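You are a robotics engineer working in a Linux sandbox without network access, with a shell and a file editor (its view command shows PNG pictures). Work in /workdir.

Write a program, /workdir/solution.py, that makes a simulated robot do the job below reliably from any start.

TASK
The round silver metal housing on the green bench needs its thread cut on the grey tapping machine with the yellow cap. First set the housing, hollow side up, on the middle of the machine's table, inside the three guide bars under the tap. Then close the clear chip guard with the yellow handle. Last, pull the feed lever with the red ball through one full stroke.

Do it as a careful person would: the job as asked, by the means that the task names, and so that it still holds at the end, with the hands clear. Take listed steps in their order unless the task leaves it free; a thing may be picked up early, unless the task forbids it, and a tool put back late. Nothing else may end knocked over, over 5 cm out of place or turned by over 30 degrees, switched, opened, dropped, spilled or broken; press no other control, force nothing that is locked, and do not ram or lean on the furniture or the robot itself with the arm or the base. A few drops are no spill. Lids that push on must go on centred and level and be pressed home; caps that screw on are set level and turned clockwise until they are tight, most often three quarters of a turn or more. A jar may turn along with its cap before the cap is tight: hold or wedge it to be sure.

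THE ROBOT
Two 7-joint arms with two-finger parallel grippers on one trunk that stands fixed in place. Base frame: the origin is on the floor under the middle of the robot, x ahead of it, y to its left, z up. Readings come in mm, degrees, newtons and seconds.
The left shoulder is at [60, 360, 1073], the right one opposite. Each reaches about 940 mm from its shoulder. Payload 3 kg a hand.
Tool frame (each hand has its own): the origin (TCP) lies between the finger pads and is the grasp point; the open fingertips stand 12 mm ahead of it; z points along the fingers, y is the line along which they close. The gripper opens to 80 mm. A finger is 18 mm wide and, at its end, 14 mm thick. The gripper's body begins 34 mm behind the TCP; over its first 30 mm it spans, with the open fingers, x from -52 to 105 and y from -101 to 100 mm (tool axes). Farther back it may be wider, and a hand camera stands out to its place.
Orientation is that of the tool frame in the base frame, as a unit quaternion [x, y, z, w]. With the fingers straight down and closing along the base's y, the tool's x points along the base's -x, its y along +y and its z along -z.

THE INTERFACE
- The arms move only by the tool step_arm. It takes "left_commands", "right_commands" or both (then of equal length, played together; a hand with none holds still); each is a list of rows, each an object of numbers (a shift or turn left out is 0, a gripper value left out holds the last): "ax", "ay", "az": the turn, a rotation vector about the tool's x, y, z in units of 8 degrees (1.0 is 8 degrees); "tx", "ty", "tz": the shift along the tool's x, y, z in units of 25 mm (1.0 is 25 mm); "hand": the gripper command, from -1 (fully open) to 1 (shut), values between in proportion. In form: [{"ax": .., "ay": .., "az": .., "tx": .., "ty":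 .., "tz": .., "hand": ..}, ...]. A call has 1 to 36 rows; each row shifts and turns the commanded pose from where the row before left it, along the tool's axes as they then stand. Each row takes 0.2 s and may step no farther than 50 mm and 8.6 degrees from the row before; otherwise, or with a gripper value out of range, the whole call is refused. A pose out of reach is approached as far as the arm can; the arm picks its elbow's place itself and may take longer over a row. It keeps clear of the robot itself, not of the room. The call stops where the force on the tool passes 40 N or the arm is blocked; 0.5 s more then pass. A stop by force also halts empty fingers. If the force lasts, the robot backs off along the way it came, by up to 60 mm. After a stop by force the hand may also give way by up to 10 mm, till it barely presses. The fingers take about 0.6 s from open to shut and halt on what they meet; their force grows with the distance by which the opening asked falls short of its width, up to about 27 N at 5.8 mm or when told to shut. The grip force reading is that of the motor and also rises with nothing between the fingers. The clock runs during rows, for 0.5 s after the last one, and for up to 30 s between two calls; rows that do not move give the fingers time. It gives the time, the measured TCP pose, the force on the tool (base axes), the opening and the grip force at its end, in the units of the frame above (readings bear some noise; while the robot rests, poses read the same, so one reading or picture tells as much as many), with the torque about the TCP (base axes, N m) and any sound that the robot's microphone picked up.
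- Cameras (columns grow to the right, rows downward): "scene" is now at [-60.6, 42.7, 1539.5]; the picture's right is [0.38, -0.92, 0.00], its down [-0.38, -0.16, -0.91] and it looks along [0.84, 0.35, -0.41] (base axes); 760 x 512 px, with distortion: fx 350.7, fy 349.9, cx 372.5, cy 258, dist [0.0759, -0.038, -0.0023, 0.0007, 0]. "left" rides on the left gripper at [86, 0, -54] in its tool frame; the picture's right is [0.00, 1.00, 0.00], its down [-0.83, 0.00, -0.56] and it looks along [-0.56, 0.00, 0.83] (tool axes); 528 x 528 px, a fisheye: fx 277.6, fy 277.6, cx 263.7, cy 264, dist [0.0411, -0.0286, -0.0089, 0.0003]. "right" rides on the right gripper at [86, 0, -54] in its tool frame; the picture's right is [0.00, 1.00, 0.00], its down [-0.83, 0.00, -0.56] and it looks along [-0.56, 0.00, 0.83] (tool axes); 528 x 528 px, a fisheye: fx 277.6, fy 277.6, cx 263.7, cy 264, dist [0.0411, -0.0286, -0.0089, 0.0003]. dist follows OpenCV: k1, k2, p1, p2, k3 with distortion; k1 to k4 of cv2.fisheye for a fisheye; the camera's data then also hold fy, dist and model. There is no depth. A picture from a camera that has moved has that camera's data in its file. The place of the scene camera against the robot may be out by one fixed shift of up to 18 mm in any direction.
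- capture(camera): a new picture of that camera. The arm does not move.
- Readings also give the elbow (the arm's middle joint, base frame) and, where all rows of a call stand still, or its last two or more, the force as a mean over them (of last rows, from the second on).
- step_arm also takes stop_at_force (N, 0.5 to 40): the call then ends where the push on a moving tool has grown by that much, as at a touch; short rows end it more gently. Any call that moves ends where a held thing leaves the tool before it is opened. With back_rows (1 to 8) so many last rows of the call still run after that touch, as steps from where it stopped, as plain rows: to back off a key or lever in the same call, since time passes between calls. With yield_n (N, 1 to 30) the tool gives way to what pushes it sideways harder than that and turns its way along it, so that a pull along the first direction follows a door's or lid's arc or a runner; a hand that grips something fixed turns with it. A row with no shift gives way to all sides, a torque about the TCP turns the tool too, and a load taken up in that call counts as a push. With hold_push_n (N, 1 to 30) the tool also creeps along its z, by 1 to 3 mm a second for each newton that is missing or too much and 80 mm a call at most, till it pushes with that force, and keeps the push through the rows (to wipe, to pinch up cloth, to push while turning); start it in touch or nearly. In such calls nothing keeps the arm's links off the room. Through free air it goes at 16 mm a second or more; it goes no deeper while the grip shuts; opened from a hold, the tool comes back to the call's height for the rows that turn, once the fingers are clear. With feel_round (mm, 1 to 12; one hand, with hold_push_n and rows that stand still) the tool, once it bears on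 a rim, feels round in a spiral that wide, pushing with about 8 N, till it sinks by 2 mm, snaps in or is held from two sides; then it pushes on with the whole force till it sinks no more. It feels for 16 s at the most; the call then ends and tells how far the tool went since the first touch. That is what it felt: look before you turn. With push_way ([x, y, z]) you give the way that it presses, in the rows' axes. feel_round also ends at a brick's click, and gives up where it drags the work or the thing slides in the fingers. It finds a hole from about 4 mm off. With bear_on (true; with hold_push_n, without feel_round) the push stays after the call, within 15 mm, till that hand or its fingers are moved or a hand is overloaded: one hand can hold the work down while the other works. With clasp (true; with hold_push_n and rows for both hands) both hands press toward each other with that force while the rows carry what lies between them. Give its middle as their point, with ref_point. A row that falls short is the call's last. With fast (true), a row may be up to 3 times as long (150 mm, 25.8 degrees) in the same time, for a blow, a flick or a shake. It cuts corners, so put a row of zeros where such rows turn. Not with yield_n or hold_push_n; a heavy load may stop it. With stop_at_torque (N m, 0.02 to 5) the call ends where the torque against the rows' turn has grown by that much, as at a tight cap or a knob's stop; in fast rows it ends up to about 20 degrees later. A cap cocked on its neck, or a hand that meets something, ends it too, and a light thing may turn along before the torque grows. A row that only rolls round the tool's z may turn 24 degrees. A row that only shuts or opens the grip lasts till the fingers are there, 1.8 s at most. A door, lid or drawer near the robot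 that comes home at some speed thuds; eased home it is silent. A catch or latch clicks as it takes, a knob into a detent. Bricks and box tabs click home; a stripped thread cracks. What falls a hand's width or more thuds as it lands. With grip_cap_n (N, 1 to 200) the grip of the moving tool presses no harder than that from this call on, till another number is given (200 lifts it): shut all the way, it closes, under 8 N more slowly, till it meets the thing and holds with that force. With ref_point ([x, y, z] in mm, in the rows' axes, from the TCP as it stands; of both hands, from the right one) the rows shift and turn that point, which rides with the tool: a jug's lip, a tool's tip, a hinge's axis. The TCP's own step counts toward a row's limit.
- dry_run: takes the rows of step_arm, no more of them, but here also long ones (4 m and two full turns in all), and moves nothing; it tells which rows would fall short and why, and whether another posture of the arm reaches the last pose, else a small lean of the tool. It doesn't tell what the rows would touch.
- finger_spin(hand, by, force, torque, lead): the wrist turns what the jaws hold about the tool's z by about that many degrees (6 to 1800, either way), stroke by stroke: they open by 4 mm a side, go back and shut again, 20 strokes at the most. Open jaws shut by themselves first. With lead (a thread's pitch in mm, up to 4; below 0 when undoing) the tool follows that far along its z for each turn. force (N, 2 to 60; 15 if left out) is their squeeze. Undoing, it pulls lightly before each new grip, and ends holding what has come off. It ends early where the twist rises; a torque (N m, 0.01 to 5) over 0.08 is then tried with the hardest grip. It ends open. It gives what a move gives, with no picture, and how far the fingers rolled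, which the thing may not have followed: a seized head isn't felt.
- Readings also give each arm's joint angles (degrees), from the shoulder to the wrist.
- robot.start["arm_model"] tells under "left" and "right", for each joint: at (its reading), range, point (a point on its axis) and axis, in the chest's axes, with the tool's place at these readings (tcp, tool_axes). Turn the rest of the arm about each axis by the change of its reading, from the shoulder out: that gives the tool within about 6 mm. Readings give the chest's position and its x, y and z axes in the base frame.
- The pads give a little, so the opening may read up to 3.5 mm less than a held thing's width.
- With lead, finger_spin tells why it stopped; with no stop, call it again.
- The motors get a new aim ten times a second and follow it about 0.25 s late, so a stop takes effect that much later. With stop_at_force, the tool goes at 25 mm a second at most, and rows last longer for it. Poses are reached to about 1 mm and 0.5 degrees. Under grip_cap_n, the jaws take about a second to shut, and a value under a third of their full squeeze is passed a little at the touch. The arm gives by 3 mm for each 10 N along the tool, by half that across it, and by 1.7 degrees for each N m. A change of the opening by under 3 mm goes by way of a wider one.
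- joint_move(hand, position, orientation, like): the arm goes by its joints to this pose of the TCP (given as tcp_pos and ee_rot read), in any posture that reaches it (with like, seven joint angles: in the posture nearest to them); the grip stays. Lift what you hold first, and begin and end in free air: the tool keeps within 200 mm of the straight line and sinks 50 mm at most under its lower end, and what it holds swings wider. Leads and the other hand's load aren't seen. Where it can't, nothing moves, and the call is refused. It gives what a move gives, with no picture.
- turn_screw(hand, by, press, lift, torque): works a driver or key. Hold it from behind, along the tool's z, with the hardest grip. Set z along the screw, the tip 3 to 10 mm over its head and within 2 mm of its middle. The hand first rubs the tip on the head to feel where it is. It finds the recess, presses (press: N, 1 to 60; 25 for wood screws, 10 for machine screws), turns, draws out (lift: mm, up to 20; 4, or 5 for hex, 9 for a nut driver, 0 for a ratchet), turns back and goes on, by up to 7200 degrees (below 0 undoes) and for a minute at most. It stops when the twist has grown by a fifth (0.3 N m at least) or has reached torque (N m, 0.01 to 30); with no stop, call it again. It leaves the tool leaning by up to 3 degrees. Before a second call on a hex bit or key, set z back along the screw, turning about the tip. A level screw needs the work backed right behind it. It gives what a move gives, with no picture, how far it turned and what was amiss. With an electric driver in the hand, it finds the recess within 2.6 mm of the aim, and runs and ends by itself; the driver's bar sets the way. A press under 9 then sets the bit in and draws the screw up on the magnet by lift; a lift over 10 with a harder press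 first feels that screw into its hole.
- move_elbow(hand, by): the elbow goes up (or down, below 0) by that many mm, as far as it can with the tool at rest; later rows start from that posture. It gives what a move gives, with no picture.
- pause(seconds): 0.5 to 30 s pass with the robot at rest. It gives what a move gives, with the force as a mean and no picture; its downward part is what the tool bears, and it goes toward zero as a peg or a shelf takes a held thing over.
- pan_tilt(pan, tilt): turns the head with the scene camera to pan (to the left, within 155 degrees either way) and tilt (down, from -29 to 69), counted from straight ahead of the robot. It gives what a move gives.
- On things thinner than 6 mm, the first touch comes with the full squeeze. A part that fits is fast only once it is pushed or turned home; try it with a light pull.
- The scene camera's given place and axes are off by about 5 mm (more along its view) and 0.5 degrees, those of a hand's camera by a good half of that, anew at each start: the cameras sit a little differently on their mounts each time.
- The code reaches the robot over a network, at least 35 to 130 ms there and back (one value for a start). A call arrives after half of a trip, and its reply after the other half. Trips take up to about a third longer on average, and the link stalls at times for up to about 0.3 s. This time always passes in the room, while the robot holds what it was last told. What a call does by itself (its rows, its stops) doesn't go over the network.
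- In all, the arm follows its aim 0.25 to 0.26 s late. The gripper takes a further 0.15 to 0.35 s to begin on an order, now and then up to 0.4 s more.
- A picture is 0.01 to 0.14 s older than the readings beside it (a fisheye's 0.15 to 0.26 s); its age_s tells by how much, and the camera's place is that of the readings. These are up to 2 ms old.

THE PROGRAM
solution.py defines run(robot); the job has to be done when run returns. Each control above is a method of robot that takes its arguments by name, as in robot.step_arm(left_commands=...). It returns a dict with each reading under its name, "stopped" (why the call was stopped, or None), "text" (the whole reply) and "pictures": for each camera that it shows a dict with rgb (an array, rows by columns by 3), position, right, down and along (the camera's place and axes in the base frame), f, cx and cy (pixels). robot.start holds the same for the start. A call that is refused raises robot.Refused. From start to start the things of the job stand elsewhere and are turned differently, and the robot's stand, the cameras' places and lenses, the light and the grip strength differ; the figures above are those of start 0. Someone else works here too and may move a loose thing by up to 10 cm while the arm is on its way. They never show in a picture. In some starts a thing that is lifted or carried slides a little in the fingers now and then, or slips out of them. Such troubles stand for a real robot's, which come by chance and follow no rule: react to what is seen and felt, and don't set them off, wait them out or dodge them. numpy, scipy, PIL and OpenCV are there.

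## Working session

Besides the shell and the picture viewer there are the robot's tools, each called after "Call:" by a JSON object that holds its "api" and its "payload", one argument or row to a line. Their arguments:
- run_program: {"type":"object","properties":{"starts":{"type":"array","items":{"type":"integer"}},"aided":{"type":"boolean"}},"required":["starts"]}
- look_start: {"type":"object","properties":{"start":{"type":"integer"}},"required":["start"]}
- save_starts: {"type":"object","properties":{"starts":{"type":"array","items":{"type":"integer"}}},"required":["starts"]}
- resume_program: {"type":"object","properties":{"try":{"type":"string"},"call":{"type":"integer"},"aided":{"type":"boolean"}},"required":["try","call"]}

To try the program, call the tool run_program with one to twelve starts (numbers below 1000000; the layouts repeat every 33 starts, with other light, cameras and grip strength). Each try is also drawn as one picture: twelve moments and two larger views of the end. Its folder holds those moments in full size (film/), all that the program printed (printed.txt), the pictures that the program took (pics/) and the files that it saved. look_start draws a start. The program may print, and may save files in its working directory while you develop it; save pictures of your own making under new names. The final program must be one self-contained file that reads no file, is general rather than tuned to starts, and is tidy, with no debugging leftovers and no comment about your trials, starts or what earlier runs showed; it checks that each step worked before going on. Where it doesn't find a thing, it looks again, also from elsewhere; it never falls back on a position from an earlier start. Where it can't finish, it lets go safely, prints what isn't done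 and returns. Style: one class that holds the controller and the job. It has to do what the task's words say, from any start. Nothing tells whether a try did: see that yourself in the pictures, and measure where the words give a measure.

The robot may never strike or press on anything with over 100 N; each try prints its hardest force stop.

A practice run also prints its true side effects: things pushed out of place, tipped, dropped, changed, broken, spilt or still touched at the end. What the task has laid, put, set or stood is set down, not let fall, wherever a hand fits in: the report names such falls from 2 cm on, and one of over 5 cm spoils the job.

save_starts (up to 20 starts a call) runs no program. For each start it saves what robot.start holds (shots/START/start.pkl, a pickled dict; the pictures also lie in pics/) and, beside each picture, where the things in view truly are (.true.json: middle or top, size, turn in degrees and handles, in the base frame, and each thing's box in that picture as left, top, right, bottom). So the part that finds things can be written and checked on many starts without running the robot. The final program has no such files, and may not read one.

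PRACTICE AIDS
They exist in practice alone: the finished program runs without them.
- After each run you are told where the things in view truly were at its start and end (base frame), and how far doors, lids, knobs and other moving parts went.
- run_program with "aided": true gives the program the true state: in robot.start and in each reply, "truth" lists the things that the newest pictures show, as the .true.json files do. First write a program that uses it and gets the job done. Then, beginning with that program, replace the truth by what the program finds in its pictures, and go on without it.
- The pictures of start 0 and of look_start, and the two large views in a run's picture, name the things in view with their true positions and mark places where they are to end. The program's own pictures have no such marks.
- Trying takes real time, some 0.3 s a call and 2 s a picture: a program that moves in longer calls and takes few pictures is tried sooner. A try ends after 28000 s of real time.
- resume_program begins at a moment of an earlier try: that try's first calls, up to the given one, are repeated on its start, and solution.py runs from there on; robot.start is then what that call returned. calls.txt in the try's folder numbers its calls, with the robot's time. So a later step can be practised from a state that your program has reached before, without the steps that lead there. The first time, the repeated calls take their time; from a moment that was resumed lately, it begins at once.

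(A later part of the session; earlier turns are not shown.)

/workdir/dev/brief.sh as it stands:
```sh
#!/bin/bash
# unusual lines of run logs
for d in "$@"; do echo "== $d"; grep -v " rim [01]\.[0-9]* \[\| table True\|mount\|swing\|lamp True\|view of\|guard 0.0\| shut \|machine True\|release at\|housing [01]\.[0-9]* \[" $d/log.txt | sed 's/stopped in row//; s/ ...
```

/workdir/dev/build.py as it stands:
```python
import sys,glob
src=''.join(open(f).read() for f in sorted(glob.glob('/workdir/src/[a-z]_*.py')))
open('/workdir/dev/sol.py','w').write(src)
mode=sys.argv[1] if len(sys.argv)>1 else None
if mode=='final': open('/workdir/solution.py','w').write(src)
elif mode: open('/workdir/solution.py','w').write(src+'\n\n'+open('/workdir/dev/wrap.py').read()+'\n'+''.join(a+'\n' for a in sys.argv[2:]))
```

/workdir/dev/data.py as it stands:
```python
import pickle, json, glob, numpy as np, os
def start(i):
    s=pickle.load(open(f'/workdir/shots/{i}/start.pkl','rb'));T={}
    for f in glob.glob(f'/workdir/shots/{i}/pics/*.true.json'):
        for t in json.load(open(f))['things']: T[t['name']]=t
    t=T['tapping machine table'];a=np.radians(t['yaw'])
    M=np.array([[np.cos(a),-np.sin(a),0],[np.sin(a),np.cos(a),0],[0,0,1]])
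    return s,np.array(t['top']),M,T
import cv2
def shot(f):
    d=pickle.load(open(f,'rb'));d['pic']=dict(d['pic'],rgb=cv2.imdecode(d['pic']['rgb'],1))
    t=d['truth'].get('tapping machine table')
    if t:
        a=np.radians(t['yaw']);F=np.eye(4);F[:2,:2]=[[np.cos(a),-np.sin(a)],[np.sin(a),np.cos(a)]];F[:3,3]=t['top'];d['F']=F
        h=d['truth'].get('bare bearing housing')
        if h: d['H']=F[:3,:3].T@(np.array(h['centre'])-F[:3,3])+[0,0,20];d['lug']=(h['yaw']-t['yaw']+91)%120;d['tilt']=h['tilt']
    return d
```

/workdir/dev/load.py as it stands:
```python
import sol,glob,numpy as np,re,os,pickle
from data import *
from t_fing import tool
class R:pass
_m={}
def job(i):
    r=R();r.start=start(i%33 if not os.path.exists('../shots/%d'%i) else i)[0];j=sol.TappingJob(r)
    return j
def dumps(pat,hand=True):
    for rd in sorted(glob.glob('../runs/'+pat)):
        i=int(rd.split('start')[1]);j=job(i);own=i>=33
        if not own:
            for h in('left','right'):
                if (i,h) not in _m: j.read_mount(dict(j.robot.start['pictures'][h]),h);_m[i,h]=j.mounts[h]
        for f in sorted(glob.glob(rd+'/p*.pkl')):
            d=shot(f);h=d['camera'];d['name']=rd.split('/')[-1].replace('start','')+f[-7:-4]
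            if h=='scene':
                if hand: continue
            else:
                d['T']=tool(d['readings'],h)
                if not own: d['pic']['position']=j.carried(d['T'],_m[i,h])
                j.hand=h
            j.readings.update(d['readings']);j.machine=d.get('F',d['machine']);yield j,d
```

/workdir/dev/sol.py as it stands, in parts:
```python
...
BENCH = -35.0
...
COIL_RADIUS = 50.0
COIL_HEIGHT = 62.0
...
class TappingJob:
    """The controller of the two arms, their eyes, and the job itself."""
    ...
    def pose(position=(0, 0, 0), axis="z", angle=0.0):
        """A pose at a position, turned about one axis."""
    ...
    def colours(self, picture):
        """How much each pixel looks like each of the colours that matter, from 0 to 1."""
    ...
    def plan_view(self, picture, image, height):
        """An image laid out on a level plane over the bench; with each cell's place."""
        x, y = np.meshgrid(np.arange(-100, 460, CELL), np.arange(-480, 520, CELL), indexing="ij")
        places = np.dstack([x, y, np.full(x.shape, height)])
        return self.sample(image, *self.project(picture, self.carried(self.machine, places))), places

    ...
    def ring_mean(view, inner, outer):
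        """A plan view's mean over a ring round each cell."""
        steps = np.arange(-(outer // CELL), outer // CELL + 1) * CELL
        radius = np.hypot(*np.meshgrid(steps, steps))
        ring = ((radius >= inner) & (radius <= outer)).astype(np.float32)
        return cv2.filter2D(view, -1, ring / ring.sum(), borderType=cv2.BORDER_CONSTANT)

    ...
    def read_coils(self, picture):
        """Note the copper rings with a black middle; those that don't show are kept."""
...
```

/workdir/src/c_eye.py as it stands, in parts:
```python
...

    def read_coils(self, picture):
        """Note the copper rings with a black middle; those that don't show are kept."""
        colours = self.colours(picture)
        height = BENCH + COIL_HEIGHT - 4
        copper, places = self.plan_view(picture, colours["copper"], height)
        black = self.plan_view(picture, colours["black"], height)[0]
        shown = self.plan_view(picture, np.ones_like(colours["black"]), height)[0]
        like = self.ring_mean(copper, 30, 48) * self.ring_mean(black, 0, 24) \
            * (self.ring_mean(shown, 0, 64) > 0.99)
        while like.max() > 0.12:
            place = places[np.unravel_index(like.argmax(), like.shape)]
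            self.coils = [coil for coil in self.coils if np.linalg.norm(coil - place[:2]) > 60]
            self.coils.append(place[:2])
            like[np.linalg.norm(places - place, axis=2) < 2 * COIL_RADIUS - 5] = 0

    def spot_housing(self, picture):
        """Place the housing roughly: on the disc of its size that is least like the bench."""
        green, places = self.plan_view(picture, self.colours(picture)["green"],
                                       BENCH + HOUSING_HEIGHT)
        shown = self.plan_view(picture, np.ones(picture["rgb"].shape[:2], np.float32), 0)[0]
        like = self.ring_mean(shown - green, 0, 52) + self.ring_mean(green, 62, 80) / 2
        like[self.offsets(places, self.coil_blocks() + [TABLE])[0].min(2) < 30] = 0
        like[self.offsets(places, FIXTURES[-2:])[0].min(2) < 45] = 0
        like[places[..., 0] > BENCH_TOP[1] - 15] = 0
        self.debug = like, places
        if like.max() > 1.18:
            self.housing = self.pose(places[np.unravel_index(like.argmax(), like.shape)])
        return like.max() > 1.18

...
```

Call:
{"api": "run_program", "payload": {
  "starts": [35,33,39,13,14,18,40,43],
  "aided": true
}}

```text
start 35: the program ran to its end; ended at 386 s after 155 calls; force stops 0; side effects: none; picture: runs/019_start35/film.png
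truly, at the start (base frame, mm): bare bearing housing middle [384.0, -472.0, 820.0], turned 174.0 degrees; tapping machine table top [619.0, -619.0, 835.0], turned 135.0 degrees; tapping machine chip guard middle [535.0, -535.0, 1083.0], turned to 100.0 degrees (shut 0.0, open 100.0); tapping machine feed lever middle [570.0, -669.0, 1227.0], turned to -0.0 degrees (shut 0.0, open 100.0)
truly, at the end (base frame, mm): bare bearing housing middle [620.0, -619.0, 855.0], turned -179.0 degrees; tapping machine table top [619.0, -619.0, 835.0], turned 135.0 degrees; tapping machine chip guard middle [569.0, -569.0, 1006.0], turned to -0.0 degrees (shut 0.0, open 100.0); tapping machine feed lever middle [570.0, -669.0, 1227.0], turned to -0.0 degrees (shut 0.0, open 100.0); tapping machine power switch middle [704.0, -473.0, 1107.0], turned to 90.0 degrees (shut 0.0, open 90.0)
truly, parts that move: tapping machine chip guard turns from 0 (shut) to 100 (open) degrees: 100 at the start, -0 to 100 on the way, -0 at the end; tapping machine feed lever turns from 0 (shut) to 100 (open) degrees: -0 at the start, -0 to 89.7 on the way, -0 at the end; tapping machine power switch turns from 0 (shut) to 90 (open) degrees: 90 at the start, 90 to 90 on the way, 90 at the end; tapping machine quill slides from 0 (shut) to 85 (open) mm: -0 at the start, -0 to 75.1 on the way, 0 at the end; tapping machine tap turns from 0 (shut) to 360 (open) degrees: 0 at the start, 0 to 142685 on the way, 142685 at the end; varnish oven temp dial turns from 0 (shut) to 270 (open) degrees: 0 at the start, 0 to 0 on the way, 0 at the end; varnish oven door turns from 0 (shut) to 105 (open) degrees: 0 at the start, 0 to 0 on the way, 0 at the end
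The housing is on the table, the guard is shut and the lever was pulled.

start 33: the program ran to its end; ended at 336 s after 127 calls; force stops 0; side effects: none; picture: runs/019_start33/film.png
truly, at the start (base frame, mm): bare bearing housing middle [767.0, 63.0, 820.0], turned -4.0 degrees; tapping machine table top [866.0, 442.0, 835.0], turned -135.0 degrees; tapping machine chip guard middle [782.0, 358.0, 1083.0], turned to 100.0 degrees (shut 0.0, open 100.0); tapping machine feed lever middle [916.0, 394.0, 1227.0], turned to -0.0 degrees (shut 0.0, open 100.0); varnish oven temp dial middle [422.0, 684.0, 1178.0], turned to 0.0 degrees (shut 0.0, open 270.0)
truly, at the end (base frame, mm): bare bearing housing middle [866.0, 442.0, 855.0], turned 6.0 degrees; tapping machine chip guard middle [817.0, 393.0, 1006.0], turned to -0.0 degrees (shut 0.0, open 100.0); tapping machine feed lever middle [916.0, 394.0, 1227.0], turned to -0.0 degrees (shut 0.0, open 100.0); varnish oven temp dial middle [422.0, 684.0, 1178.0], turned to 0.0 degrees (shut 0.0, open 270.0)
truly, parts that move: tapping machine chip guard turns from 0 (shut) to 100 (open) degrees: 100 at the start, -0 to 100 on the way, -0 at the end; tapping machine feed lever turns from 0 (shut) to 100 (open) degrees: -0 at the start, -0 to 89.6 on the way, -0 at the end; varnish oven temp dial turns from 0 (shut) to 270 (open) degrees: 0 at the start, 0 to 0 on the way, 0 at the end; tapping machine power switch turns from 0 (shut) to 90 (open) degrees: 90 at the start, 90 to 90 on the way, 90 at the end; tapping machine quill slides from 0 (shut) to 85 (open) mm: -0 at the start, -0 to 75.1 on the way, 0 at the end; tapping machine tap turns from 0 (shut) to 360 (open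) degrees: 0 at the start, 0 to 150141 on the way, 150141 at the end; blow-off cabinet power switch turns from 0 (shut) to 90 (open) degrees: 0 at the start, 0 to 0 on the way, 0 at the end; blow-off cabinet door turns from 0 (shut) to 105 (open) degrees: 0 at the start, 0 to 0 on the way, 0 at the end
The housing is on the table, the guard is shut and the lever was pulled.

start 39: the program ran to its end; ended at 286 s after 136 calls; force stops 0; side effects: none; picture: runs/019_start39/film.png
truly, at the start (base frame, mm): bare bearing housing middle [630.0, -422.0, 820.0], turned -121.0 degrees; tapping machine table top [937.0, -371.0, 835.0], turned 135.0 degrees; tapping machine chip guard middle [853.0, -287.0, 1083.0], turned to 100.0 degrees (shut 0.0, open 100.0); tapping machine feed lever middle [889.0, -421.0, 1227.0], turned to -0.0 degrees (shut 0.0, open 100.0)
truly, at the end (base frame, mm): bare bearing housing middle [937.0, -371.0, 855.0], turned -83.0 degrees; tapping machine table top [937.0, -371.0, 835.0], turned 135.0 degrees; tapping machine chip guard middle [887.0, -322.0, 1006.0], turned to -0.0 degrees (shut 0.0, open 100.0); tapping machine feed lever middle [889.0, -421.0, 1227.0], turned to -0.0 degrees (shut 0.0, open 100.0); blow-off cabinet power switch middle [493.0, -642.0, 1138.0], turned to 0.0 degrees (shut 0.0, open 90.0); blow-off cabinet blow button middle [362.0, -779.0, 1138.0], slid to -0.0 (shut 0.0, open 5.0)
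truly, parts that move: tapping machine chip guard turns from 0 (shut) to 100 (open) degrees: 100 at the start, -0 to 100 on the way, -0 at the end; tapping machine feed lever turns from 0 (shut) to 100 (open) degrees: -0 at the start, -0 to 89.7 on the way, -0 at the end; blow-off cabinet power switch turns from 0 (shut) to 90 (open) degrees: 0 at the start, 0 to 0 on the way, 0 at the end; blow-off cabinet blow button slides from 0 (shut) to 5 (open) mm: -0 at the start, -0 to -0 on the way, -0 at the end; tapping machine quill slides from 0 (shut) to 85 (open) mm: -0 at the start, -0 to 75.1 on the way, 0 at the end; tapping machine tap turns from 0 (shut) to 360 (open) degrees: 0 at the start, 0 to 156038 on the way, 156038 at the end; tapping machine power switch turns from 0 (shut) to 90 (open) degrees: 90 at the start, 90 to 90 on the way, 90 at the end; blow-off cabinet door turns from 0 (shut) to 105 (open) degrees: 0 at the start, 0 to 0 on the way, 0 at the end
The housing is on the table, the guard is shut and the lever was pulled.

start 13: the program ran to its end; ended at 240 s after 112 calls; force stops 0; side effects: none; picture: runs/019_start13/film.png
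truly, at the start (base frame, mm): bare bearing housing middle [684.0, -162.0, 820.0], turned 56.0 degrees; tapping machine table top [875.0, 50.0, 835.0], turned 180.0 degrees; tapping machine chip guard middle [756.0, 50.0, 1083.0], turned to 100.0 degrees (shut 0.0, open 100.0); tapping machine feed lever middle [876.0, -20.0, 1227.0], turned to -0.0 degrees (shut 0.0, open 100.0)
truly, at the end (base frame, mm): bare bearing housing middle [875.0, 50.0, 855.0], turned 127.0 degrees; tapping machine table top [875.0, 50.0, 835.0], turned 180.0 degrees; tapping machine chip guard middle [805.0, 50.0, 1006.0], turned to -0.0 degrees (shut 0.0, open 100.0); tapping machine feed lever middle [876.0, -20.0, 1227.0], turned to -0.0 degrees (shut 0.0, open 100.0); varnish oven temp dial middle [732.0, 535.0, 1178.0], turned to 0.0 degrees (shut 0.0, open 270.0)
truly, parts that move: tapping machine chip guard turns from 0 (shut) to 100 (open) degrees: 100 at the start, -0 to 100 on the way, -0 at the end; tapping machine feed lever turns from 0 (shut) to 100 (open) degrees: -0 at the start, -0 to 89.7 on the way, -0 at the end; varnish oven temp dial turns from 0 (shut) to 270 (open) degrees: 0 at the start, 0 to 0 on the way, 0 at the end; tapping machine quill slides from 0 (shut) to 85 (open) mm: -0 at the start, -0 to 75.1 on the way, 0 at the end; tapping machine power switch turns from 0 (shut) to 90 (open) degrees: 90 at the start, 90 to 90 on the way, 90 at the end; tapping machine tap turns from 0 (shut) to 360 (open) degrees: 0 at the start, 0 to 150870 on the way, 150870 at the end; blow-off cabinet power switch turns from 0 (shut) to 90 (open) degrees: 0 at the start, 0 to 0 on the way, 0 at the end; blow-off cabinet door turns from 0 (shut) to 105 (open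) degrees: 0 at the start, 0 to 0 on the way, 0 at the end
The housing is on the table, the guard is shut and the lever was pulled.

start 14: the program ran to its end; ended at 236 s after 113 calls; force stops 0; side effects: none; picture: runs/019_start14/film.png
truly, at the start (base frame, mm): bare bearing housing middle [565.0, 44.0, 820.0], turned -37.0 degrees; tapping machine table top [875.0, 50.0, 835.0], turned 180.0 degrees; tapping machine chip guard middle [756.0, 50.0, 1083.0], turned to 100.0 degrees (shut 0.0, open 100.0); tapping machine feed lever middle [876.0, -20.0, 1227.0], turned to -0.0 degrees (shut 0.0, open 100.0)
truly, at the end (base frame, mm): bare bearing housing middle [876.0, 50.0, 855.0], turned -64.0 degrees; tapping machine chip guard middle [805.0, 50.0, 1006.0], turned to -0.0 degrees (shut 0.0, open 100.0); tapping machine feed lever middle [876.0, -20.0, 1227.0], turned to -0.0 degrees (shut 0.0, open 100.0); varnish oven temp dial middle [732.0, 535.0, 1178.0], turned to 0.0 degrees (shut 0.0, open 270.0)
truly, parts that move: tapping machine chip guard turns from 0 (shut) to 100 (open) degrees: 100 at the start, -0 to 100 on the way, -0 at the end; tapping machine feed lever turns from 0 (shut) to 100 (open) degrees: -0 at the start, -0 to 89.6 on the way, -0 at the end; varnish oven temp dial turns from 0 (shut) to 270 (open) degrees: 0 at the start, 0 to 0 on the way, 0 at the end; tapping machine power switch turns from 0 (shut) to 90 (open) degrees: 90 at the start, 90 to 90 on the way, 90 at the end; tapping machine quill slides from 0 (shut) to 85 (open) mm: -0 at the start, -0 to 75.1 on the way, 0 at the end; tapping machine tap turns from 0 (shut) to 360 (open) degrees: 0 at the start, 0 to 140997 on the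 way, 140997 at the end; blow-off cabinet power switch turns from 0 (shut) to 90 (open) degrees: 0 at the start, 0 to 0 on the way, 0 at the end
The housing is on the table, the guard is shut and the lever was pulled.

start 18: the program ran to its end; ended at 309 s after 151 calls; force stops 0; side effects: none; picture: runs/019_start18/film.png
truly, at the start (base frame, mm): bare bearing housing middle [537.0, -176.0, 820.0], turned 13.0 degrees; tapping machine table top [875.0, 150.0, 835.0], turned 180.0 degrees; tapping machine chip guard middle [756.0, 150.0, 1083.0], turned to 100.0 degrees (shut 0.0, open 100.0); tapping machine feed lever middle [876.0, 80.0, 1227.0], turned to -0.0 degrees (shut 0.0, open 100.0); blow-off cabinet power switch middle [752.0, -355.0, 1138.0], turned to 0.0 degrees (shut 0.0, open 90.0)
truly, at the end (base frame, mm): bare bearing housing middle [876.0, 150.0, 855.0], turned -39.0 degrees; tapping machine chip guard middle [805.0, 150.0, 1006.0], turned to -0.0 degrees (shut 0.0, open 100.0); tapping machine feed lever middle [876.0, 80.0, 1227.0], turned to -0.0 degrees (shut 0.0, open 100.0)
truly, parts that move: tapping machine chip guard turns from 0 (shut) to 100 (open) degrees: 100 at the start, -0 to 100 on the way, -0 at the end; tapping machine feed lever turns from 0 (shut) to 100 (open) degrees: -0 at the start, -0 to 89.7 on the way, -0 at the end; blow-off cabinet power switch turns from 0 (shut) to 90 (open) degrees: 0 at the start, 0 to 0 on the way, 0 at the end; tapping machine power switch turns from 0 (shut) to 90 (open) degrees: 90 at the start, 90 to 90 on the way, 90 at the end; tapping machine quill slides from 0 (shut) to 85 (open) mm: -0 at the start, -0 to 75.1 on the way, 0 at the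 end; tapping machine tap turns from 0 (shut) to 360 (open) degrees: 0 at the start, 0 to 147917 on the way, 147917 at the end; blow-off cabinet door turns from 0 (shut) to 105 (open) degrees: 0 at the start, 0 to 0 on the way, 0 at the end; varnish oven temp dial turns from 0 (shut) to 270 (open) degrees: 0 at the start, 0 to 0 on the way, 0 at the end
The housing is on the table, the guard is shut and the lever was pulled.

start 40: the program ran to its end; ended at 115 s after 42 calls; force stops 0; side effects: none; picture: runs/019_start40/film.png
truly, at the start (base frame, mm): bare bearing housing middle [588.0, -302.0, 820.0], turned -101.0 degrees; tapping machine table top [925.0, -200.0, 835.0], turned 180.0 degrees; tapping machine chip guard middle [806.0, -200.0, 1083.0], turned to 100.0 degrees (shut 0.0, open 100.0); tapping machine feed lever middle [926.0, -270.0, 1227.0], turned to -0.0 degrees (shut 0.0, open 100.0)
truly, at the end (base frame, mm): bare bearing housing middle [663.0, -296.0, 820.0], turned -110.0 degrees; tapping machine table top [925.0, -200.0, 835.0], turned 180.0 degrees; tapping machine chip guard middle [806.0, -200.0, 1083.0], turned to 100.0 degrees (shut 0.0, open 100.0); tapping machine feed lever middle [926.0, -270.0, 1227.0], turned to -0.0 degrees (shut 0.0, open 100.0)
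truly, parts that move: tapping machine chip guard turns from 0 (shut) to 100 (open) degrees: 100 at the start, 100 to 100 on the way, 100 at the end; tapping machine feed lever turns from 0 (shut) to 100 (open) degrees: -0 at the start, -0 to -0 on the way, -0 at the end; tapping machine quill slides from 0 (shut) to 85 (open) mm: -0 at the start, -0 to -0 on the way, -0 at the end; tapping machine power switch turns from 0 (shut) to 90 (open) degrees: 90 at the start, 90 to 90 on the way, 90 at the end; tapping machine tap turns from 0 (shut) to 360 (open) degrees: 0 at the start, 0 to 0 on the way, 0 at the end; varnish oven temp dial turns from 0 (shut) to 270 (open) degrees: 0 at the start, 0 to 0 on the way, 0 at the end; blow-off cabinet power switch turns from 0 (shut) to 90 (open) degrees: 0 at the start, 0 to 0 on the way, 0 at the end
Not done: setting the housing on the table, closing the guard, pulling the lever (no arm has a clear way to the housing).

start 43: the program ran to its end; ended at 252 s after 113 calls; force stops 0; side effects: none; picture: runs/019_start43/film.png
truly, at the start (base frame, mm): bare bearing housing middle [673.0, 404.0, 820.0], turned -99.0 degrees; tapping machine table top [875.0, 250.0, 835.0], turned 180.0 degrees; tapping machine chip guard middle [757.0, 250.0, 1083.0], turned to 100.0 degrees (shut 0.0, open 100.0); tapping machine feed lever middle [876.0, 180.0, 1227.0], turned to -0.0 degrees (shut 0.0, open 100.0)
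truly, at the end (base frame, mm): bare bearing housing middle [877.0, 249.0, 855.0], turned -145.0 degrees; tapping machine chip guard middle [805.0, 250.0, 1006.0], turned to -0.0 degrees (shut 0.0, open 100.0); tapping machine feed lever middle [876.0, 180.0, 1227.0], turned to -0.0 degrees (shut 0.0, open 100.0)
truly, parts that move: tapping machine chip guard turns from 0 (shut) to 100 (open) degrees: 100 at the start, -0 to 100 on the way, -0 at the end; tapping machine feed lever turns from 0 (shut) to 100 (open) degrees: -0 at the start, -0 to 89.7 on the way, -0 at the end; tapping machine power switch turns from 0 (shut) to 90 (open) degrees: 90 at the start, 90 to 90 on the way, 90 at the end; tapping machine quill slides from 0 (shut) to 85 (open) mm: -0 at the start, -0 to 75.1 on the way, 0 at the end; tapping machine tap turns from 0 (shut) to 360 (open) degrees: 0 at the start, 0 to 134855 on the way, 134855 at the end; blow-off cabinet power switch turns from 0 (shut) to 90 (open) degrees: 0 at the start, 0 to 0 on the way, 0 at the end; varnish oven temp dial turns from 0 (shut) to 270 (open) degrees: 0 at the start, 0 to 0 on the way, 0 at the end
The housing is on the table, the guard is shut and the lever was pulled.
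```

```bash
cd /workdir && cat runs/019_start40/log.txt | cut -c1-200; bash dev/brief.sh runs/019_start{35,33,39,13,14,18,43}
```

```text
  0 mount left [ 82.    0.7 -54.7] 1.24
  1 swing left [ 3.4  1.7  0.  -0.5 -1.2  1.7  2.3] 6.5
  1 mount right [ 89.   -2.3 -54.6] 1.46
  2 swing right [-36.9 -15.    7.7   2.9  14.9 -12.3 -23.3] 13.4
  4   p01 table True 1.03 err [-23.9   9. ] 0.3
  4 machine True err [-23.9   9. ] 0.3
  5 swing right [-1.3 -3.1 -0.7 -0.   2.  -2.7 -0. ] 19.8
  6 BEGIN a view of the table right r30/5 hd -35>-35 tilt 78 q [ -17.   64.   70.  100. -137.  102.  -64.] dq 2 t 23.4
  8   p02 table True 1.39 err [ 0.2 -1.5] -0.1
  9 BEGIN a view of the housing right r30/0 hd 3>3 tilt 34 q [ -94.   68.   95.  151. -107.   55. -113.] dq 1 t 31.0
 11   p03 housing 1.36 [337.3 104.1   5. ] lean 0.0 err [ 0.8 -0.1  0. ] tilt 0 lugs 49.0 50 coils [160 -88 292 -88]
 13 BEGIN the housing right r8/21 hd 6>-12 tilt 41 q [ -96.   73.   78.  148. -131.   44. -113.] dq 0 t 40.3
 15   p04 rim 0.26 None trueH [279.  91.   5.] lug 48 tilt 0 tcp [370.6 156.7  44.6] w 24.1
 18   p05 housing 1.34 [278.4  92.9   5. ] lean 0.0 err [-0.1 -0.2  0. ] tilt 0 lugs 47.0 48 coils [160 -88 292 -88]
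 20 BEGIN the housing right r8/20 hd 7>-12 tilt 41 q [ -86.   75.   77.  138. -128.   45. -115.] dq 0 t 51.4
 22   p06 rim 1.3 [278.5  92.7   5. ] lean 0.0 err [-0.1 -0.4  0. ] tilt 0 tcp [311.5 145.4  44.4] w 24.1
 26   p07 rim 1.38 [278.6  92.3   5. ] lean 0.0 err [ 0.1 -0.8  0. ] tilt 0 tcp [292.4 142.9  22.7] w 24.1
 29   shut 3.8 at [272.6 140.6   0.4] trueH [276.  91.   5.] lug 45 tilt 0
 32   p08 rim 1.18 [275.9  92.6  18. ] lean 1.1 err [ 0.3 -0.5 -0. ] tilt 0 tcp [272.5 140.1  13.6] w 3.8
 33   STOP stopped in row 4 (right hand): the force on the tool changed (array([257.8, 145.9,  15.6]), array([0.6, 2.1, 0.8]))
 35   STOP stopped in row 2 (right hand): the force on the tool changed (array([257.9, 145.8,  15.9]), array([ 0.3,  0.1, -2. ]))
 36   release at [257.8 145.7  16. ] trueH [262.  96.   5.] lug 41 tilt 0
 40   p09 housing 1.27 [261.8  98.4   5. ] lean 0.0 err [0.3 0.3 0. ] tilt 0 lugs 40.0 41 coils [160 -88 292 -88 156  -8]
 42 swing right [-2.4 -1.   0.2  0.5  0.8 -1.1 -1.4] 114.9
 42 END trueH [262.  96.   5.] lug 41 tilt 0 {'chip guard': 100.0, 'feed lever': -0.0, 'quill': -0.0, 'power switch': 90.0, 'tap': 0.0, 'p dial': 0.0, ' power switch': 0.0} t 114.9 cpu 96
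== runs/019_start35
 17 BEGIN the housing right r9/50 hd 82>52 tilt 15 dq 40 t 95.5
 19   p04 rim 0.24 None trueH [321.7 105.4   5. ] lug 9 tilt 0 tcp [221.4  84.6  56.1] w 24.6
 24 BEGIN the housing right r5/55 r6/55 r7/55 r7/55 r4/55 lX lX lX hd 79>49 tilt 0 dq 2 t 132.5
 44   STOP  8  F (([143.5, 109.5,  -1.7]), ([ 0.6, -0.5, -3.9]))
 54 BEGIN the housing right rX r8/12 hd -9>20 tilt 41 dq 25 t 195.7
 62   STOP  5  F (([174.8,  27.2,  -0.2]), ([ 0.7, -1. ,  0.5]))
 75   STOP  11  F (([105.3, -37.9,  35.4]), ([ 0.6,  1. , -2.7]))
 82 BEGIN the housing on the table right r13/3 hd 10>10 tilt 56 dq 1 t 244.4
105 BEGIN the guard right r14/5 hd -0>-0 tilt 50 dq 2 t 285.0
108   STOP  21  F (([106.2,   1.5, 158.8]), ([ 0.1, -0.6,  0.8]))
114 BEGIN the lever right r19/2 hd -0>-0 tilt 65 dq 1 t 314.6
148   stroke True 15 side 5 last [ 2.8  7.9 12.6] max 6.0
155 END t 385.7 cpu 200
== runs/019_start33
 16 BEGIN the housing left lX lX l7/16 l7/16 rX rX rX hd 2>6 tilt 41 dq 2 t 71.4
 18   p04 rim 0.1 None trueH [261.6 250.3   5. ] lug 103 tilt 0 tcp [380.8 152.   46.1] w 24.1
 27 BEGIN the housing left lX lX lX lX rX rX rX rX l1/27 l1/23 l0/23 l3/27 rX rX rX rX hd 6>6 tilt 41 dq 1 t 127.4
 47   STOP  11  F (([ 88. , -48.1,  36.4]), ([ 0.1,  0.3, -2.5]))
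 54 BEGIN the housing on the table left l23/8 hd -0>-0 tilt 68 dq 3 t 186.6
 77 BEGIN the guard left l14/5 hd -0>-0 tilt 50 dq 0 t 229.2
 80   STOP  19  F (([108.4,  -1.4, 157. ]), ([ 0.1, -0.4,  0.4]))
 84   p19 guard 1.0 -0.0 max 0.95
 86 BEGIN the lever left l27/3 hd -0>-0 tilt 85 dq 0 t 258.0
120   stroke True 15 side 6 last [ 2.4  5.2 11.7] max 7.0
127 END t 335.6 cpu 128
== runs/019_start39
 13 BEGIN the housing right r9/20 hd -31>22 tilt 41 dq 0 t 44.5
 21   STOP  5  F (([159.4, 211.8,   0.1]), ([0.3, 0.7, 0.5]))
 27   STOP  3  F (([158.6, 211.6,  14.1]), ([ 0.2,  0.5, -0.8]))
 34 BEGIN the housing right r9/16 hd -17>22 tilt 41 dq 0 t 78.0
 54   STOP  12  F (([ 90.1, -42.2,  35.3]), ([-0.5, -0.8, -2.1]))
 61 BEGIN the housing on the table right r19/4 hd -0>-0 tilt 56 dq 1 t 134.5
 84 BEGIN the guard right r14/4 hd -0>-0 tilt 50 dq 1 t 175.4
 87   STOP  20  F (([106.3,   1.5, 158.9]), ([ 0.9, -0.5,  0. ]))
 87    heard: thud
 93 BEGIN the lever right r29/2 hd -0>-0 tilt 75 dq 1 t 207.3
129   stroke True 16 side 8 last [ 5.7  9.1 12.3] max 9.0
136 END t 285.5 cpu 45
== runs/019_start13
 13 BEGIN the housing right r15/16 hd 4>72 tilt 41 dq 1 t 40.6
 33   STOP  14  F (([105.3, -14.6,  35.9]), ([ 0.1, -0.2, -2. ]))
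 40 BEGIN the housing on the table right r25/2 hd -0>-0 tilt 62 dq 2 t 94.2
 60 BEGIN the guard right r15/4 hd -0>-0 tilt 50 dq 2 t 131.8
 63   STOP  22  F (([106.9,   0.6, 157.8]), ([ 0.3, -0.5,  0.8]))
 63    heard: thud
 67   p16 guard 2.0 -0.0 max 0.94
 69 BEGIN the lever right r28/3 hd -0>-0 tilt 85 dq 1 t 162.8
105   stroke True 16 side 3 last [ 5.3  9.7 13.8] max 6.0
112 END t 240.2 cpu 35
== runs/019_start14
 13 BEGIN the housing left l13/11 hd -46>-66 tilt 41 dq 1 t 40.5
 33   STOP  11  F (([121.1,  15.6,  35.9]), ([-0.6, -0.8, -2.3]))
 40 BEGIN the housing on the table left l21/4 hd -0>-0 tilt 56 dq 2 t 91.8
 63 BEGIN the guard left l14/4 hd -0>-0 tilt 50 dq 2 t 131.8
 66   STOP  21  F (([107.,   0., 158.]), ([ 1.3, -0.1,  1. ]))
 72 BEGIN the lever left l24/4 hd -0>-0 tilt 95 dq 1 t 161.9
106   stroke True 15 side 4 last [ 1.8  4.9 11.7] max 6.0
113 END t 235.5 cpu 35
== runs/019_start18
 13 BEGIN the housing left l9/19 hd 8>-14 tilt 41 dq 1 t 42.0
 26   STOP  21  F (([253.9, 127.5,  16.3]), ([ 1.2, -3. ,  2.2]))
 28   STOP  2  F  (([254. , 128. ,  16.2]), ([-0.9, -1. , -0.8]))
 35 BEGIN the housing left l9/12 hd -13>-14 tilt 41 dq 1 t 87.0
 48   STOP  8  the held thing left the tool;  (([204.2, 125.3,  40.5]), ([-0. ,  0.2,  0.2]))
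 54 BEGIN the housing left l9/11 hd -24>-14 tilt 41 dq 0 t 119.5
 74   STOP  12  F (([96.3, 44.4, 35.3]), ([ 0.4,  1. , -3. ]))
 81 BEGIN the housing on the table left l22/3 hd 10>10 tilt 56 dq 0 t 166.5
101 BEGIN the guard left l14/4 hd -0>-0 tilt 50 dq 2 t 205.6
104   STOP  19  F (([108. ,  -1.5, 158.3]), ([ 0.4, -0.5, -1.1]))
108   p24 guard 1.0 -0.0 max 0.92
110 BEGIN the lever left l29/2 hd -0>-0 tilt 75 dq 1 t 235.0
144   stroke True 15 side 3 last [ 2.4  5.6 13.2] max 6.0
151 END t 309.1 cpu 50
== runs/019_start43
 13 BEGIN the housing left l6/30 l6/30 l6/30 l6/30 l6/30 rX rX rX hd 32>-8 tilt 41 dq 0 t 62.2
 33   STOP  11  F (([93.9, 47.6, 35.6]), ([ 0.1, -0. , -3.3]))
 40 BEGIN the housing on the table left l21/0 hd -0>-0 tilt 56 dq 2 t 112.0
 63 BEGIN the guard left l15/4 hd -0>-0 tilt 50 dq 3 t 151.1
 66   STOP  19  F (([106.6,  -1.7, 158.4]), ([-0.3, -0.3,  0.2]))
 70   p17 guard 1.0 -0.0 max 0.95
 72 BEGIN the lever left l29/2 hd -0>-0 tilt 75 dq 1 t 179.9
106   stroke True 15 side 4 last [ 2.5  6.7 14. ] max 6.0
113 END t 252.1 cpu 55
```

View /workdir/runs/019_start40/film.png

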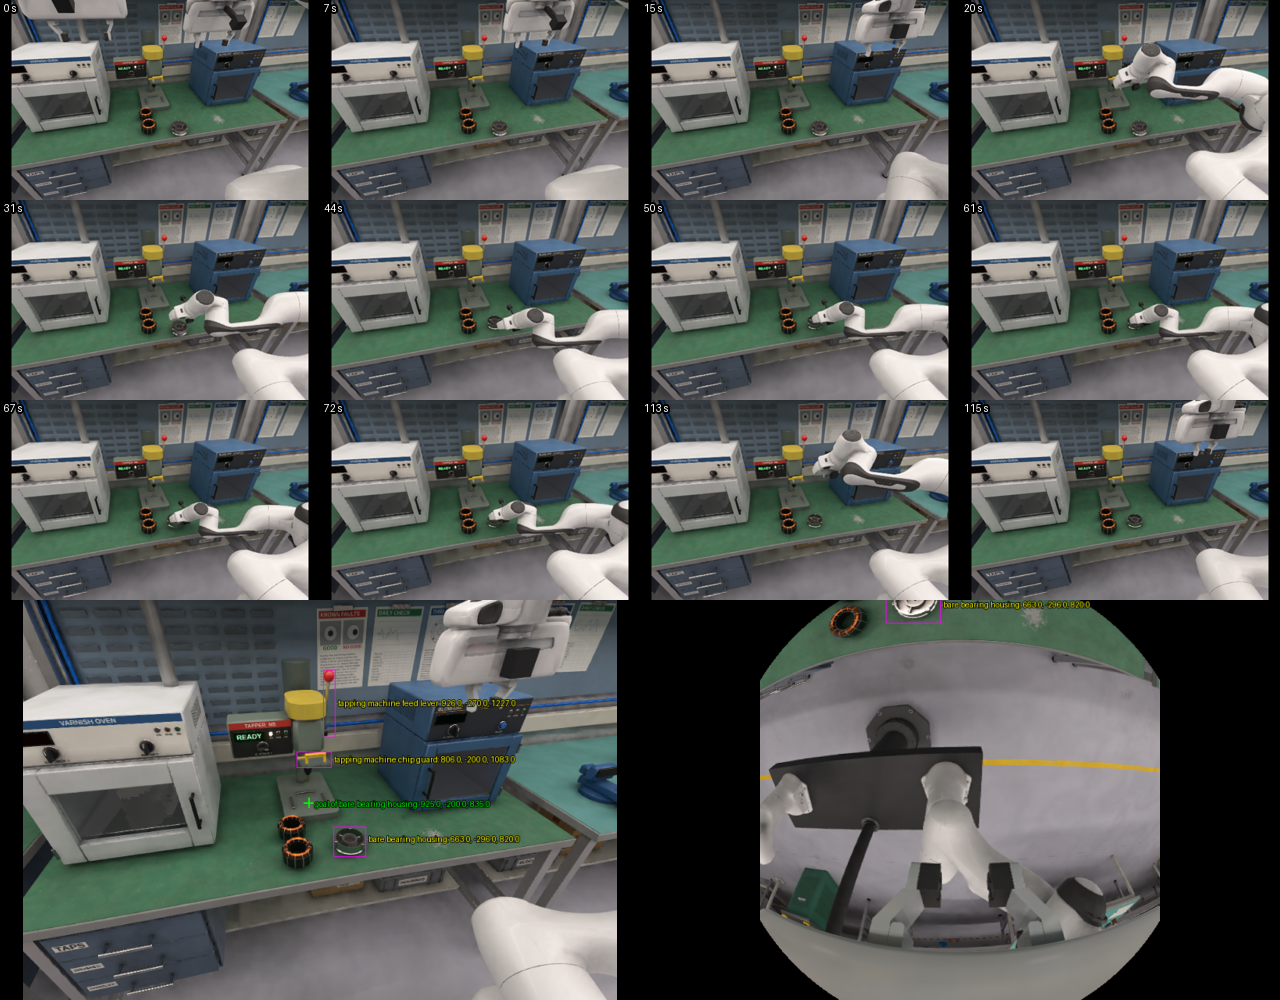

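```bash
cd /workdir/dev && ls; cat > v_coil.py <<'E'
import pickle,sys,cv2,numpy as np,sol
d=pickle.load(open(sys.argv[1],'rb'));pic=d['pic'];pic['rgb']=cv2.imdecode(pic['rgb'],1)
j=sol.TappingJob.__new__(sol.TappingJob);j.machine=d['machine'];j.coils=[]
c=j.colours(pic);h=sol.BENCH+sol.COIL_HEIGHT-4
cop,pl=j.plan_view(pic,c['copper'],h);bl=j.plan_view(pic,c['black'],h)[0];rgb=j.plan_view(pic,pic['rgb'],h)[0]
like=j.ring_mean(cop,30,48)*j.ring_mean(bl,0,24)
j.read_coils(pic);print(j.coils,[like[(x+100)//4,(y+480)//4] for x,y in np.array(j.coils).astype(int)])
im=np.vstack([rgb,(np.dstack([cop,bl,like*3])*255).clip(0,255).astype(np.uint8)])
im=cv2.resize(im,None,fx=528/im.shape[0],fy=528/im.shape[0])
cv2.imwrite('/workdir/dev/v.png',np.hstack([pic['rgb'],im])[...,::-1])
E
python3 v_coil.py ../runs/019_start40/p09.pkl
```

```text
D.npy
all.sh
brief.sh
build.py
cam.py
coils.pkl
data.py
f1.txt
f2.txt
fake.py
kin.py
kin2.py
lib0.py
load.py
m1.txt
m2.txt
panel.py
sol.py
t_bar.py
t_coil.py
t_fing.py
t_fing2.py
t_gate.py
t_guard.py
t_hand.py
t_map.py
t_map2.py
t_map3.py
t_mount.py
t_moved.py
t_one.py
t_relay.py
t_ring.py
t_rng.py
t_scene.py
t_stand.py
t_sw.py
t_two.py
t_vis.py
t_w.py
t_w2.py
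tab.py
wrap.py
x_fold.py
x_stroke.py
x_swing.py
[array([156.,  -8.])] [np.float32(0.12688227)]
```

View /workdir/dev/v.png

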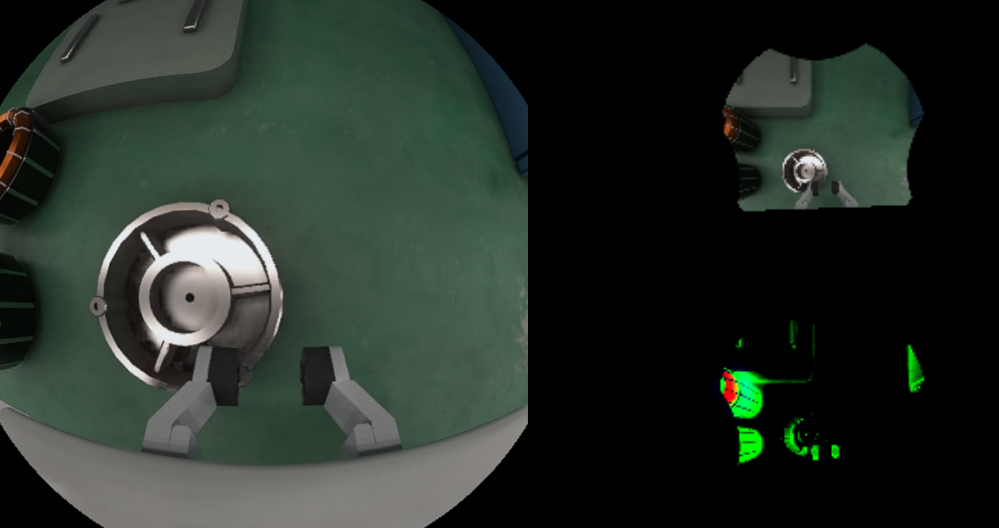

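```bash
cd /workdir/dev && cat > t_coil2.py <<'E'
import pickle,sys,cv2,numpy as np,sol,glob,re
COILS=pickle.load(open('coils.pkl','rb'))
CELL=4
def kern(inner,outer,a=None):
    st=np.arange(-(outer//CELL),outer//CELL+1)*CELL;y,x=np.meshgrid(st,st);r=np.hypot(x,y)
    k=(r>=inner)&(r<=outer)
    if a is not None: k&=(x*np.cos(a)+y*np.sin(a))>0.5*r
    return k.astype(np.float32)/k.sum()
f2=lambda v,k:cv2.filter2D(v,-1,k,borderType=cv2.BORDER_CONSTANT)
out=[]
for f in sorted(glob.glob('../runs/01[2-9]_*/p*.pkl')):
    i=int(re.search(r'start(\d+)',f).group(1))%33
    if i>19: continue
    d=pickle.load(open(f,'rb'))
    if d['who'] not in('look','find_housing','survey','find_table'): continue
    pic=d['pic'];pic['rgb']=cv2.imdecode(pic['rgb'],1)
    j=sol.TappingJob.__new__(sol.TappingJob);j.machine=d['machine']
    t=d['truth'].get('tapping machine table')
    if not t: continue
    F=j.pose(t['top'],'z',t['yaw']);j.machine=F
    c=j.colours(pic);h=sol.BENCH+sol.COIL_HEIGHT-4
    cop,pl=j.plan_view(pic,c['copper'],h);bl=j.plan_view(pic,c['black'],h)[0];sh=j.plan_view(pic,np.ones_like(c['black']),h)[0]
    vis=j.ring_mean(sh,0,64)>.99
    A=j.ring_mean(cop,30,48)*j.ring_mean(bl,0,24)*vis
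    B=np.min([f2(cop,kern(28,52,a)) for a in np.arange(4)*np.pi/2],0)*j.ring_mean(bl,0,24)*vis
    dist=np.array([np.linalg.norm(pl[...,:2]-(k-[4,0]),axis=2) for k in COILS[i]])
    far=dist.min(0)>55
    for k,dd in enumerate(dist):
        if vis[dd<12].all(): out.append((f,d['camera']=='scene',1,A[dd<35].max(),B[dd<35].max(),cop[dd<50].mean()))
    out.append((f,d['camera']=='scene',0,A[far].max(),B[far].max(),0))
pickle.dump(out,open('coil2.pkl','wb'))
np.set_printoptions(precision=3,suppress=True,linewidth=170)
for sc in (1,0):
  for tr in (1,0):
    X=np.array([o[3:] for o in out if o[1]==sc and o[2]==tr]);print('scene',sc,'true',tr,len(X))
    for k in range(3 if tr else 2): print('  ','ABC'[k],np.sort(X[:,k])[:12] if tr else np.sort(X[:,k])[::-1][:12],np.median(X[:,k]))
E
time python3 t_coil2.py
```

```text
scene 1 true 1 64
   A [0.417 0.418 0.433 0.449 0.48  0.505 0.543 0.545 0.545 0.563 0.576 0.581] 0.66367114
   B [0.272 0.28  0.281 0.29  0.291 0.313 0.315 0.322 0.364 0.376 0.376 0.377] 0.45132592
   C [0.273 0.276 0.281 0.289 0.301 0.312 0.317 0.321 0.321 0.321 0.325 0.333] 0.36003283
scene 1 true 0 32
   A [0.342 0.334 0.33  0.299 0.299 0.294 0.29  0.289 0.288 0.286 0.285 0.278] 0.274061918258667
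   B [0.245 0.161 0.161 0.155 0.14  0.139 0.136 0.136 0.135 0.132 0.132 0.131] 0.11737989261746407
scene 0 true 1 30
   A [0.093 0.155 0.202 0.273 0.292 0.453 0.511 0.521 0.619 0.634 0.64  0.645] 0.66548944
   B [0.012 0.018 0.046 0.118 0.124 0.172 0.217 0.345 0.394 0.42  0.426 0.444] 0.46699893
   C [0.113 0.133 0.157 0.172 0.247 0.254 0.275 0.344 0.354 0.357 0.367 0.368] 0.38201213
scene 0 true 0 174
   A [0.267 0.259 0.246 0.237 0.228 0.223 0.222 0.213 0.204 0.198 0.198 0.19 ] 0.002407659194432199
   B [0.082 0.08  0.073 0.065 0.054 0.044 0.044 0.042 0.04  0.04  0.039 0.033] 9.479567885028007e-19
real	0m32.946s
user	0m32.008s
sys	0m0.905s
```

```bash
cd /workdir/dev && python3 - <<'E'
p='/workdir/src/c_eye.py';s=open(p).read()
a=s.index("    def read_coils(");b=s.index("    def spot_housing(")
s=s[:a]+'''    def read_coils(self, picture):
        """Note the copper rings with a black middle, and forget those where the bench shows."""
        colours = self.colours(picture)
        height = BENCH + COIL_HEIGHT - 4
        shown, places = self.plan_view(picture, np.ones_like(colours["black"]), height)
        copper, black, green = (self.plan_view(picture, colours[name], height)[0]
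                                for name in ("copper", "black", "green"))

        def disc(middle, radius):
            return np.linalg.norm(places[..., :2] - middle, axis=2) < radius

        self.coils = [coil for coil in self.coils if green[disc(coil, COIL_RADIUS)].mean() < 0.6]
        like = self.ring_mean(copper, 30, 48) * self.ring_mean(black, 0, 24)
        while like.max() > 0.2:
            place = places[np.unravel_index(like.argmax(), like.shape)][:2]
            if shown[disc(place, COIL_RADIUS + 14)].mean() > 0.99:
                self.coils = [coil for coil in self.coils if np.linalg.norm(coil - place) > 85]
                self.coils.append(place)
            like[disc(place, 2 * COIL_RADIUS - 5)] = 0

'''+s[b:]
open(p,'w').write(s)
E
python3 build.py; cat > t_coil3.py <<'E'
import pickle,sys,cv2,numpy as np,sol,glob,re
from data import start
COILS=pickle.load(open('coils.pkl','rb'))
np.set_printoptions(precision=2,suppress=True,linewidth=170)
G=[];E=[];n=0
def one(f,pic,F,i,scene):
    j=sol.TappingJob.__new__(sol.TappingJob);j.machine=F
    true=[k-[4,0] for k in COILS[i]]
    j.coils=[];j.read_coils(pic)
    for c in j.coils:
        e=min(np.linalg.norm(c-k) for k in true);E.append((e,scene))
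        if e>(32 if scene else 12): print('off',f,c,true)
    if scene and len(j.coils)!=len(true): print('miss',f,j.coils,true)
    g,pl=j.plan_view(pic,j.colours(pic)['green'],sol.BENCH+sol.COIL_HEIGHT-4)
    for k in true: G.append(g[np.linalg.norm(pl[...,:2]-k,axis=2)<50].mean())
for f in sorted(glob.glob('../runs/01[2-9]_*/p*.pkl')):
    i=int(re.search(r'start(\d+)',f).group(1))%33
    d=pickle.load(open(f,'rb'))
    if d['who'] not in('look','find_housing','survey','find_table'): continue
    pic=d['pic'];pic['rgb']=cv2.imdecode(pic['rgb'],1)
    t=d['truth'].get('tapping machine table')
    if t: one(f,pic,sol.TappingJob.pose(t['top'],'z',t['yaw']),i,d['camera']=='scene')
print(np.sort(G)[::-1][:10]);E=np.array(E);print(len(E),np.sort(E[E[:,1]==0,0])[::-1][:10])
E
python3 t_coil3.py; cat t_coil.py t_scene.py
```

```text
off ../runs/012_start16/p01.pkl [ 256. -320.] [array([ 296., -324.]), array([ 164., -324.])]
off ../runs/012_start16/p01.pkl [ 124. -324.] [array([ 296., -324.]), array([ 164., -324.])]
off ../runs/012_start2/p02.pkl [  40. -256.] [array([ 180., -260.]), array([  52., -260.])]
off ../runs/019_start13/p17.pkl [  40. -252.] [array([ 176., -260.]), array([  44., -264.])]
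off ../runs/019_start40/p01.pkl [136. -84.] [array([292., -92.]), array([168., -92.])]
[0.22 0.19 0.17 0.16 0.16 0.16 0.15 0.15 0.15 0.15]
107 [12.65 12.65 12.    8.94  8.94  8.94  8.94  8.    8.    8.  ]
from load import *
import json
np.set_printoptions(precision=0,suppress=True,linewidth=200)
CO=pickle.load(open('coils.pkl','rb'))
print([np.array(CO[i]).astype(int).tolist() for i in range(20)])
for j,d in dumps('0[01][29]_*',False):
    if d['who'] not in('look','survey') or 'F' not in d: continue
    j.coils=[];j.read_coils(d['pic']);C=np.array(CO[int(d['name'].split('_')[1].split('p')[0])])
    t=d['truth'].get('varnished stator')
    if j.coils: print(d['name'],d['camera'],np.array(j.coils).tolist(),t and j.carried(np.linalg.inv(j.machine),t['centre']))
import numpy as np, sol, time, sys, pickle
from data import start
np.set_printoptions(precision=1,suppress=True,linewidth=150)
class R: pass
C={}
for i in range(20):
    s,o,M,T=start(i);r=R();r.start=s
    j=sol.TappingJob(r);t=time.time();pic=dict(s['pictures']['scene'])
    if not j.read_machine(pic): print(i,'none');continue
    sc=j.debug;j.read_coils(pic);ok=j.spot_housing(pic);t=time.time()-t
    H=M.T@(np.array(T['bare bearing housing']['centre'])-o)
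    like,pl=j.debug;l2=like.copy()
    if j.housing is not None: l2[np.linalg.norm(pl-j.housing[:3,3],axis=2)<80]=0
    C[i]=j.coils
    print(i,ok,'%.1fs sc %.2f'%(t,sc),M.T@(j.machine[:3,3]-o),'yaw %.1f'%np.degrees(np.arcsin((M.T@j.machine[:3,:3])[1,0])),'H',None if j.housing is None else (j.housing[:2,3]-H[:2]),'%.2f %.2f'%(like.max(),l2.max()),np.array(j.coils).tolist())
pickle.dump(C,open('coils.pkl','wb'))
```

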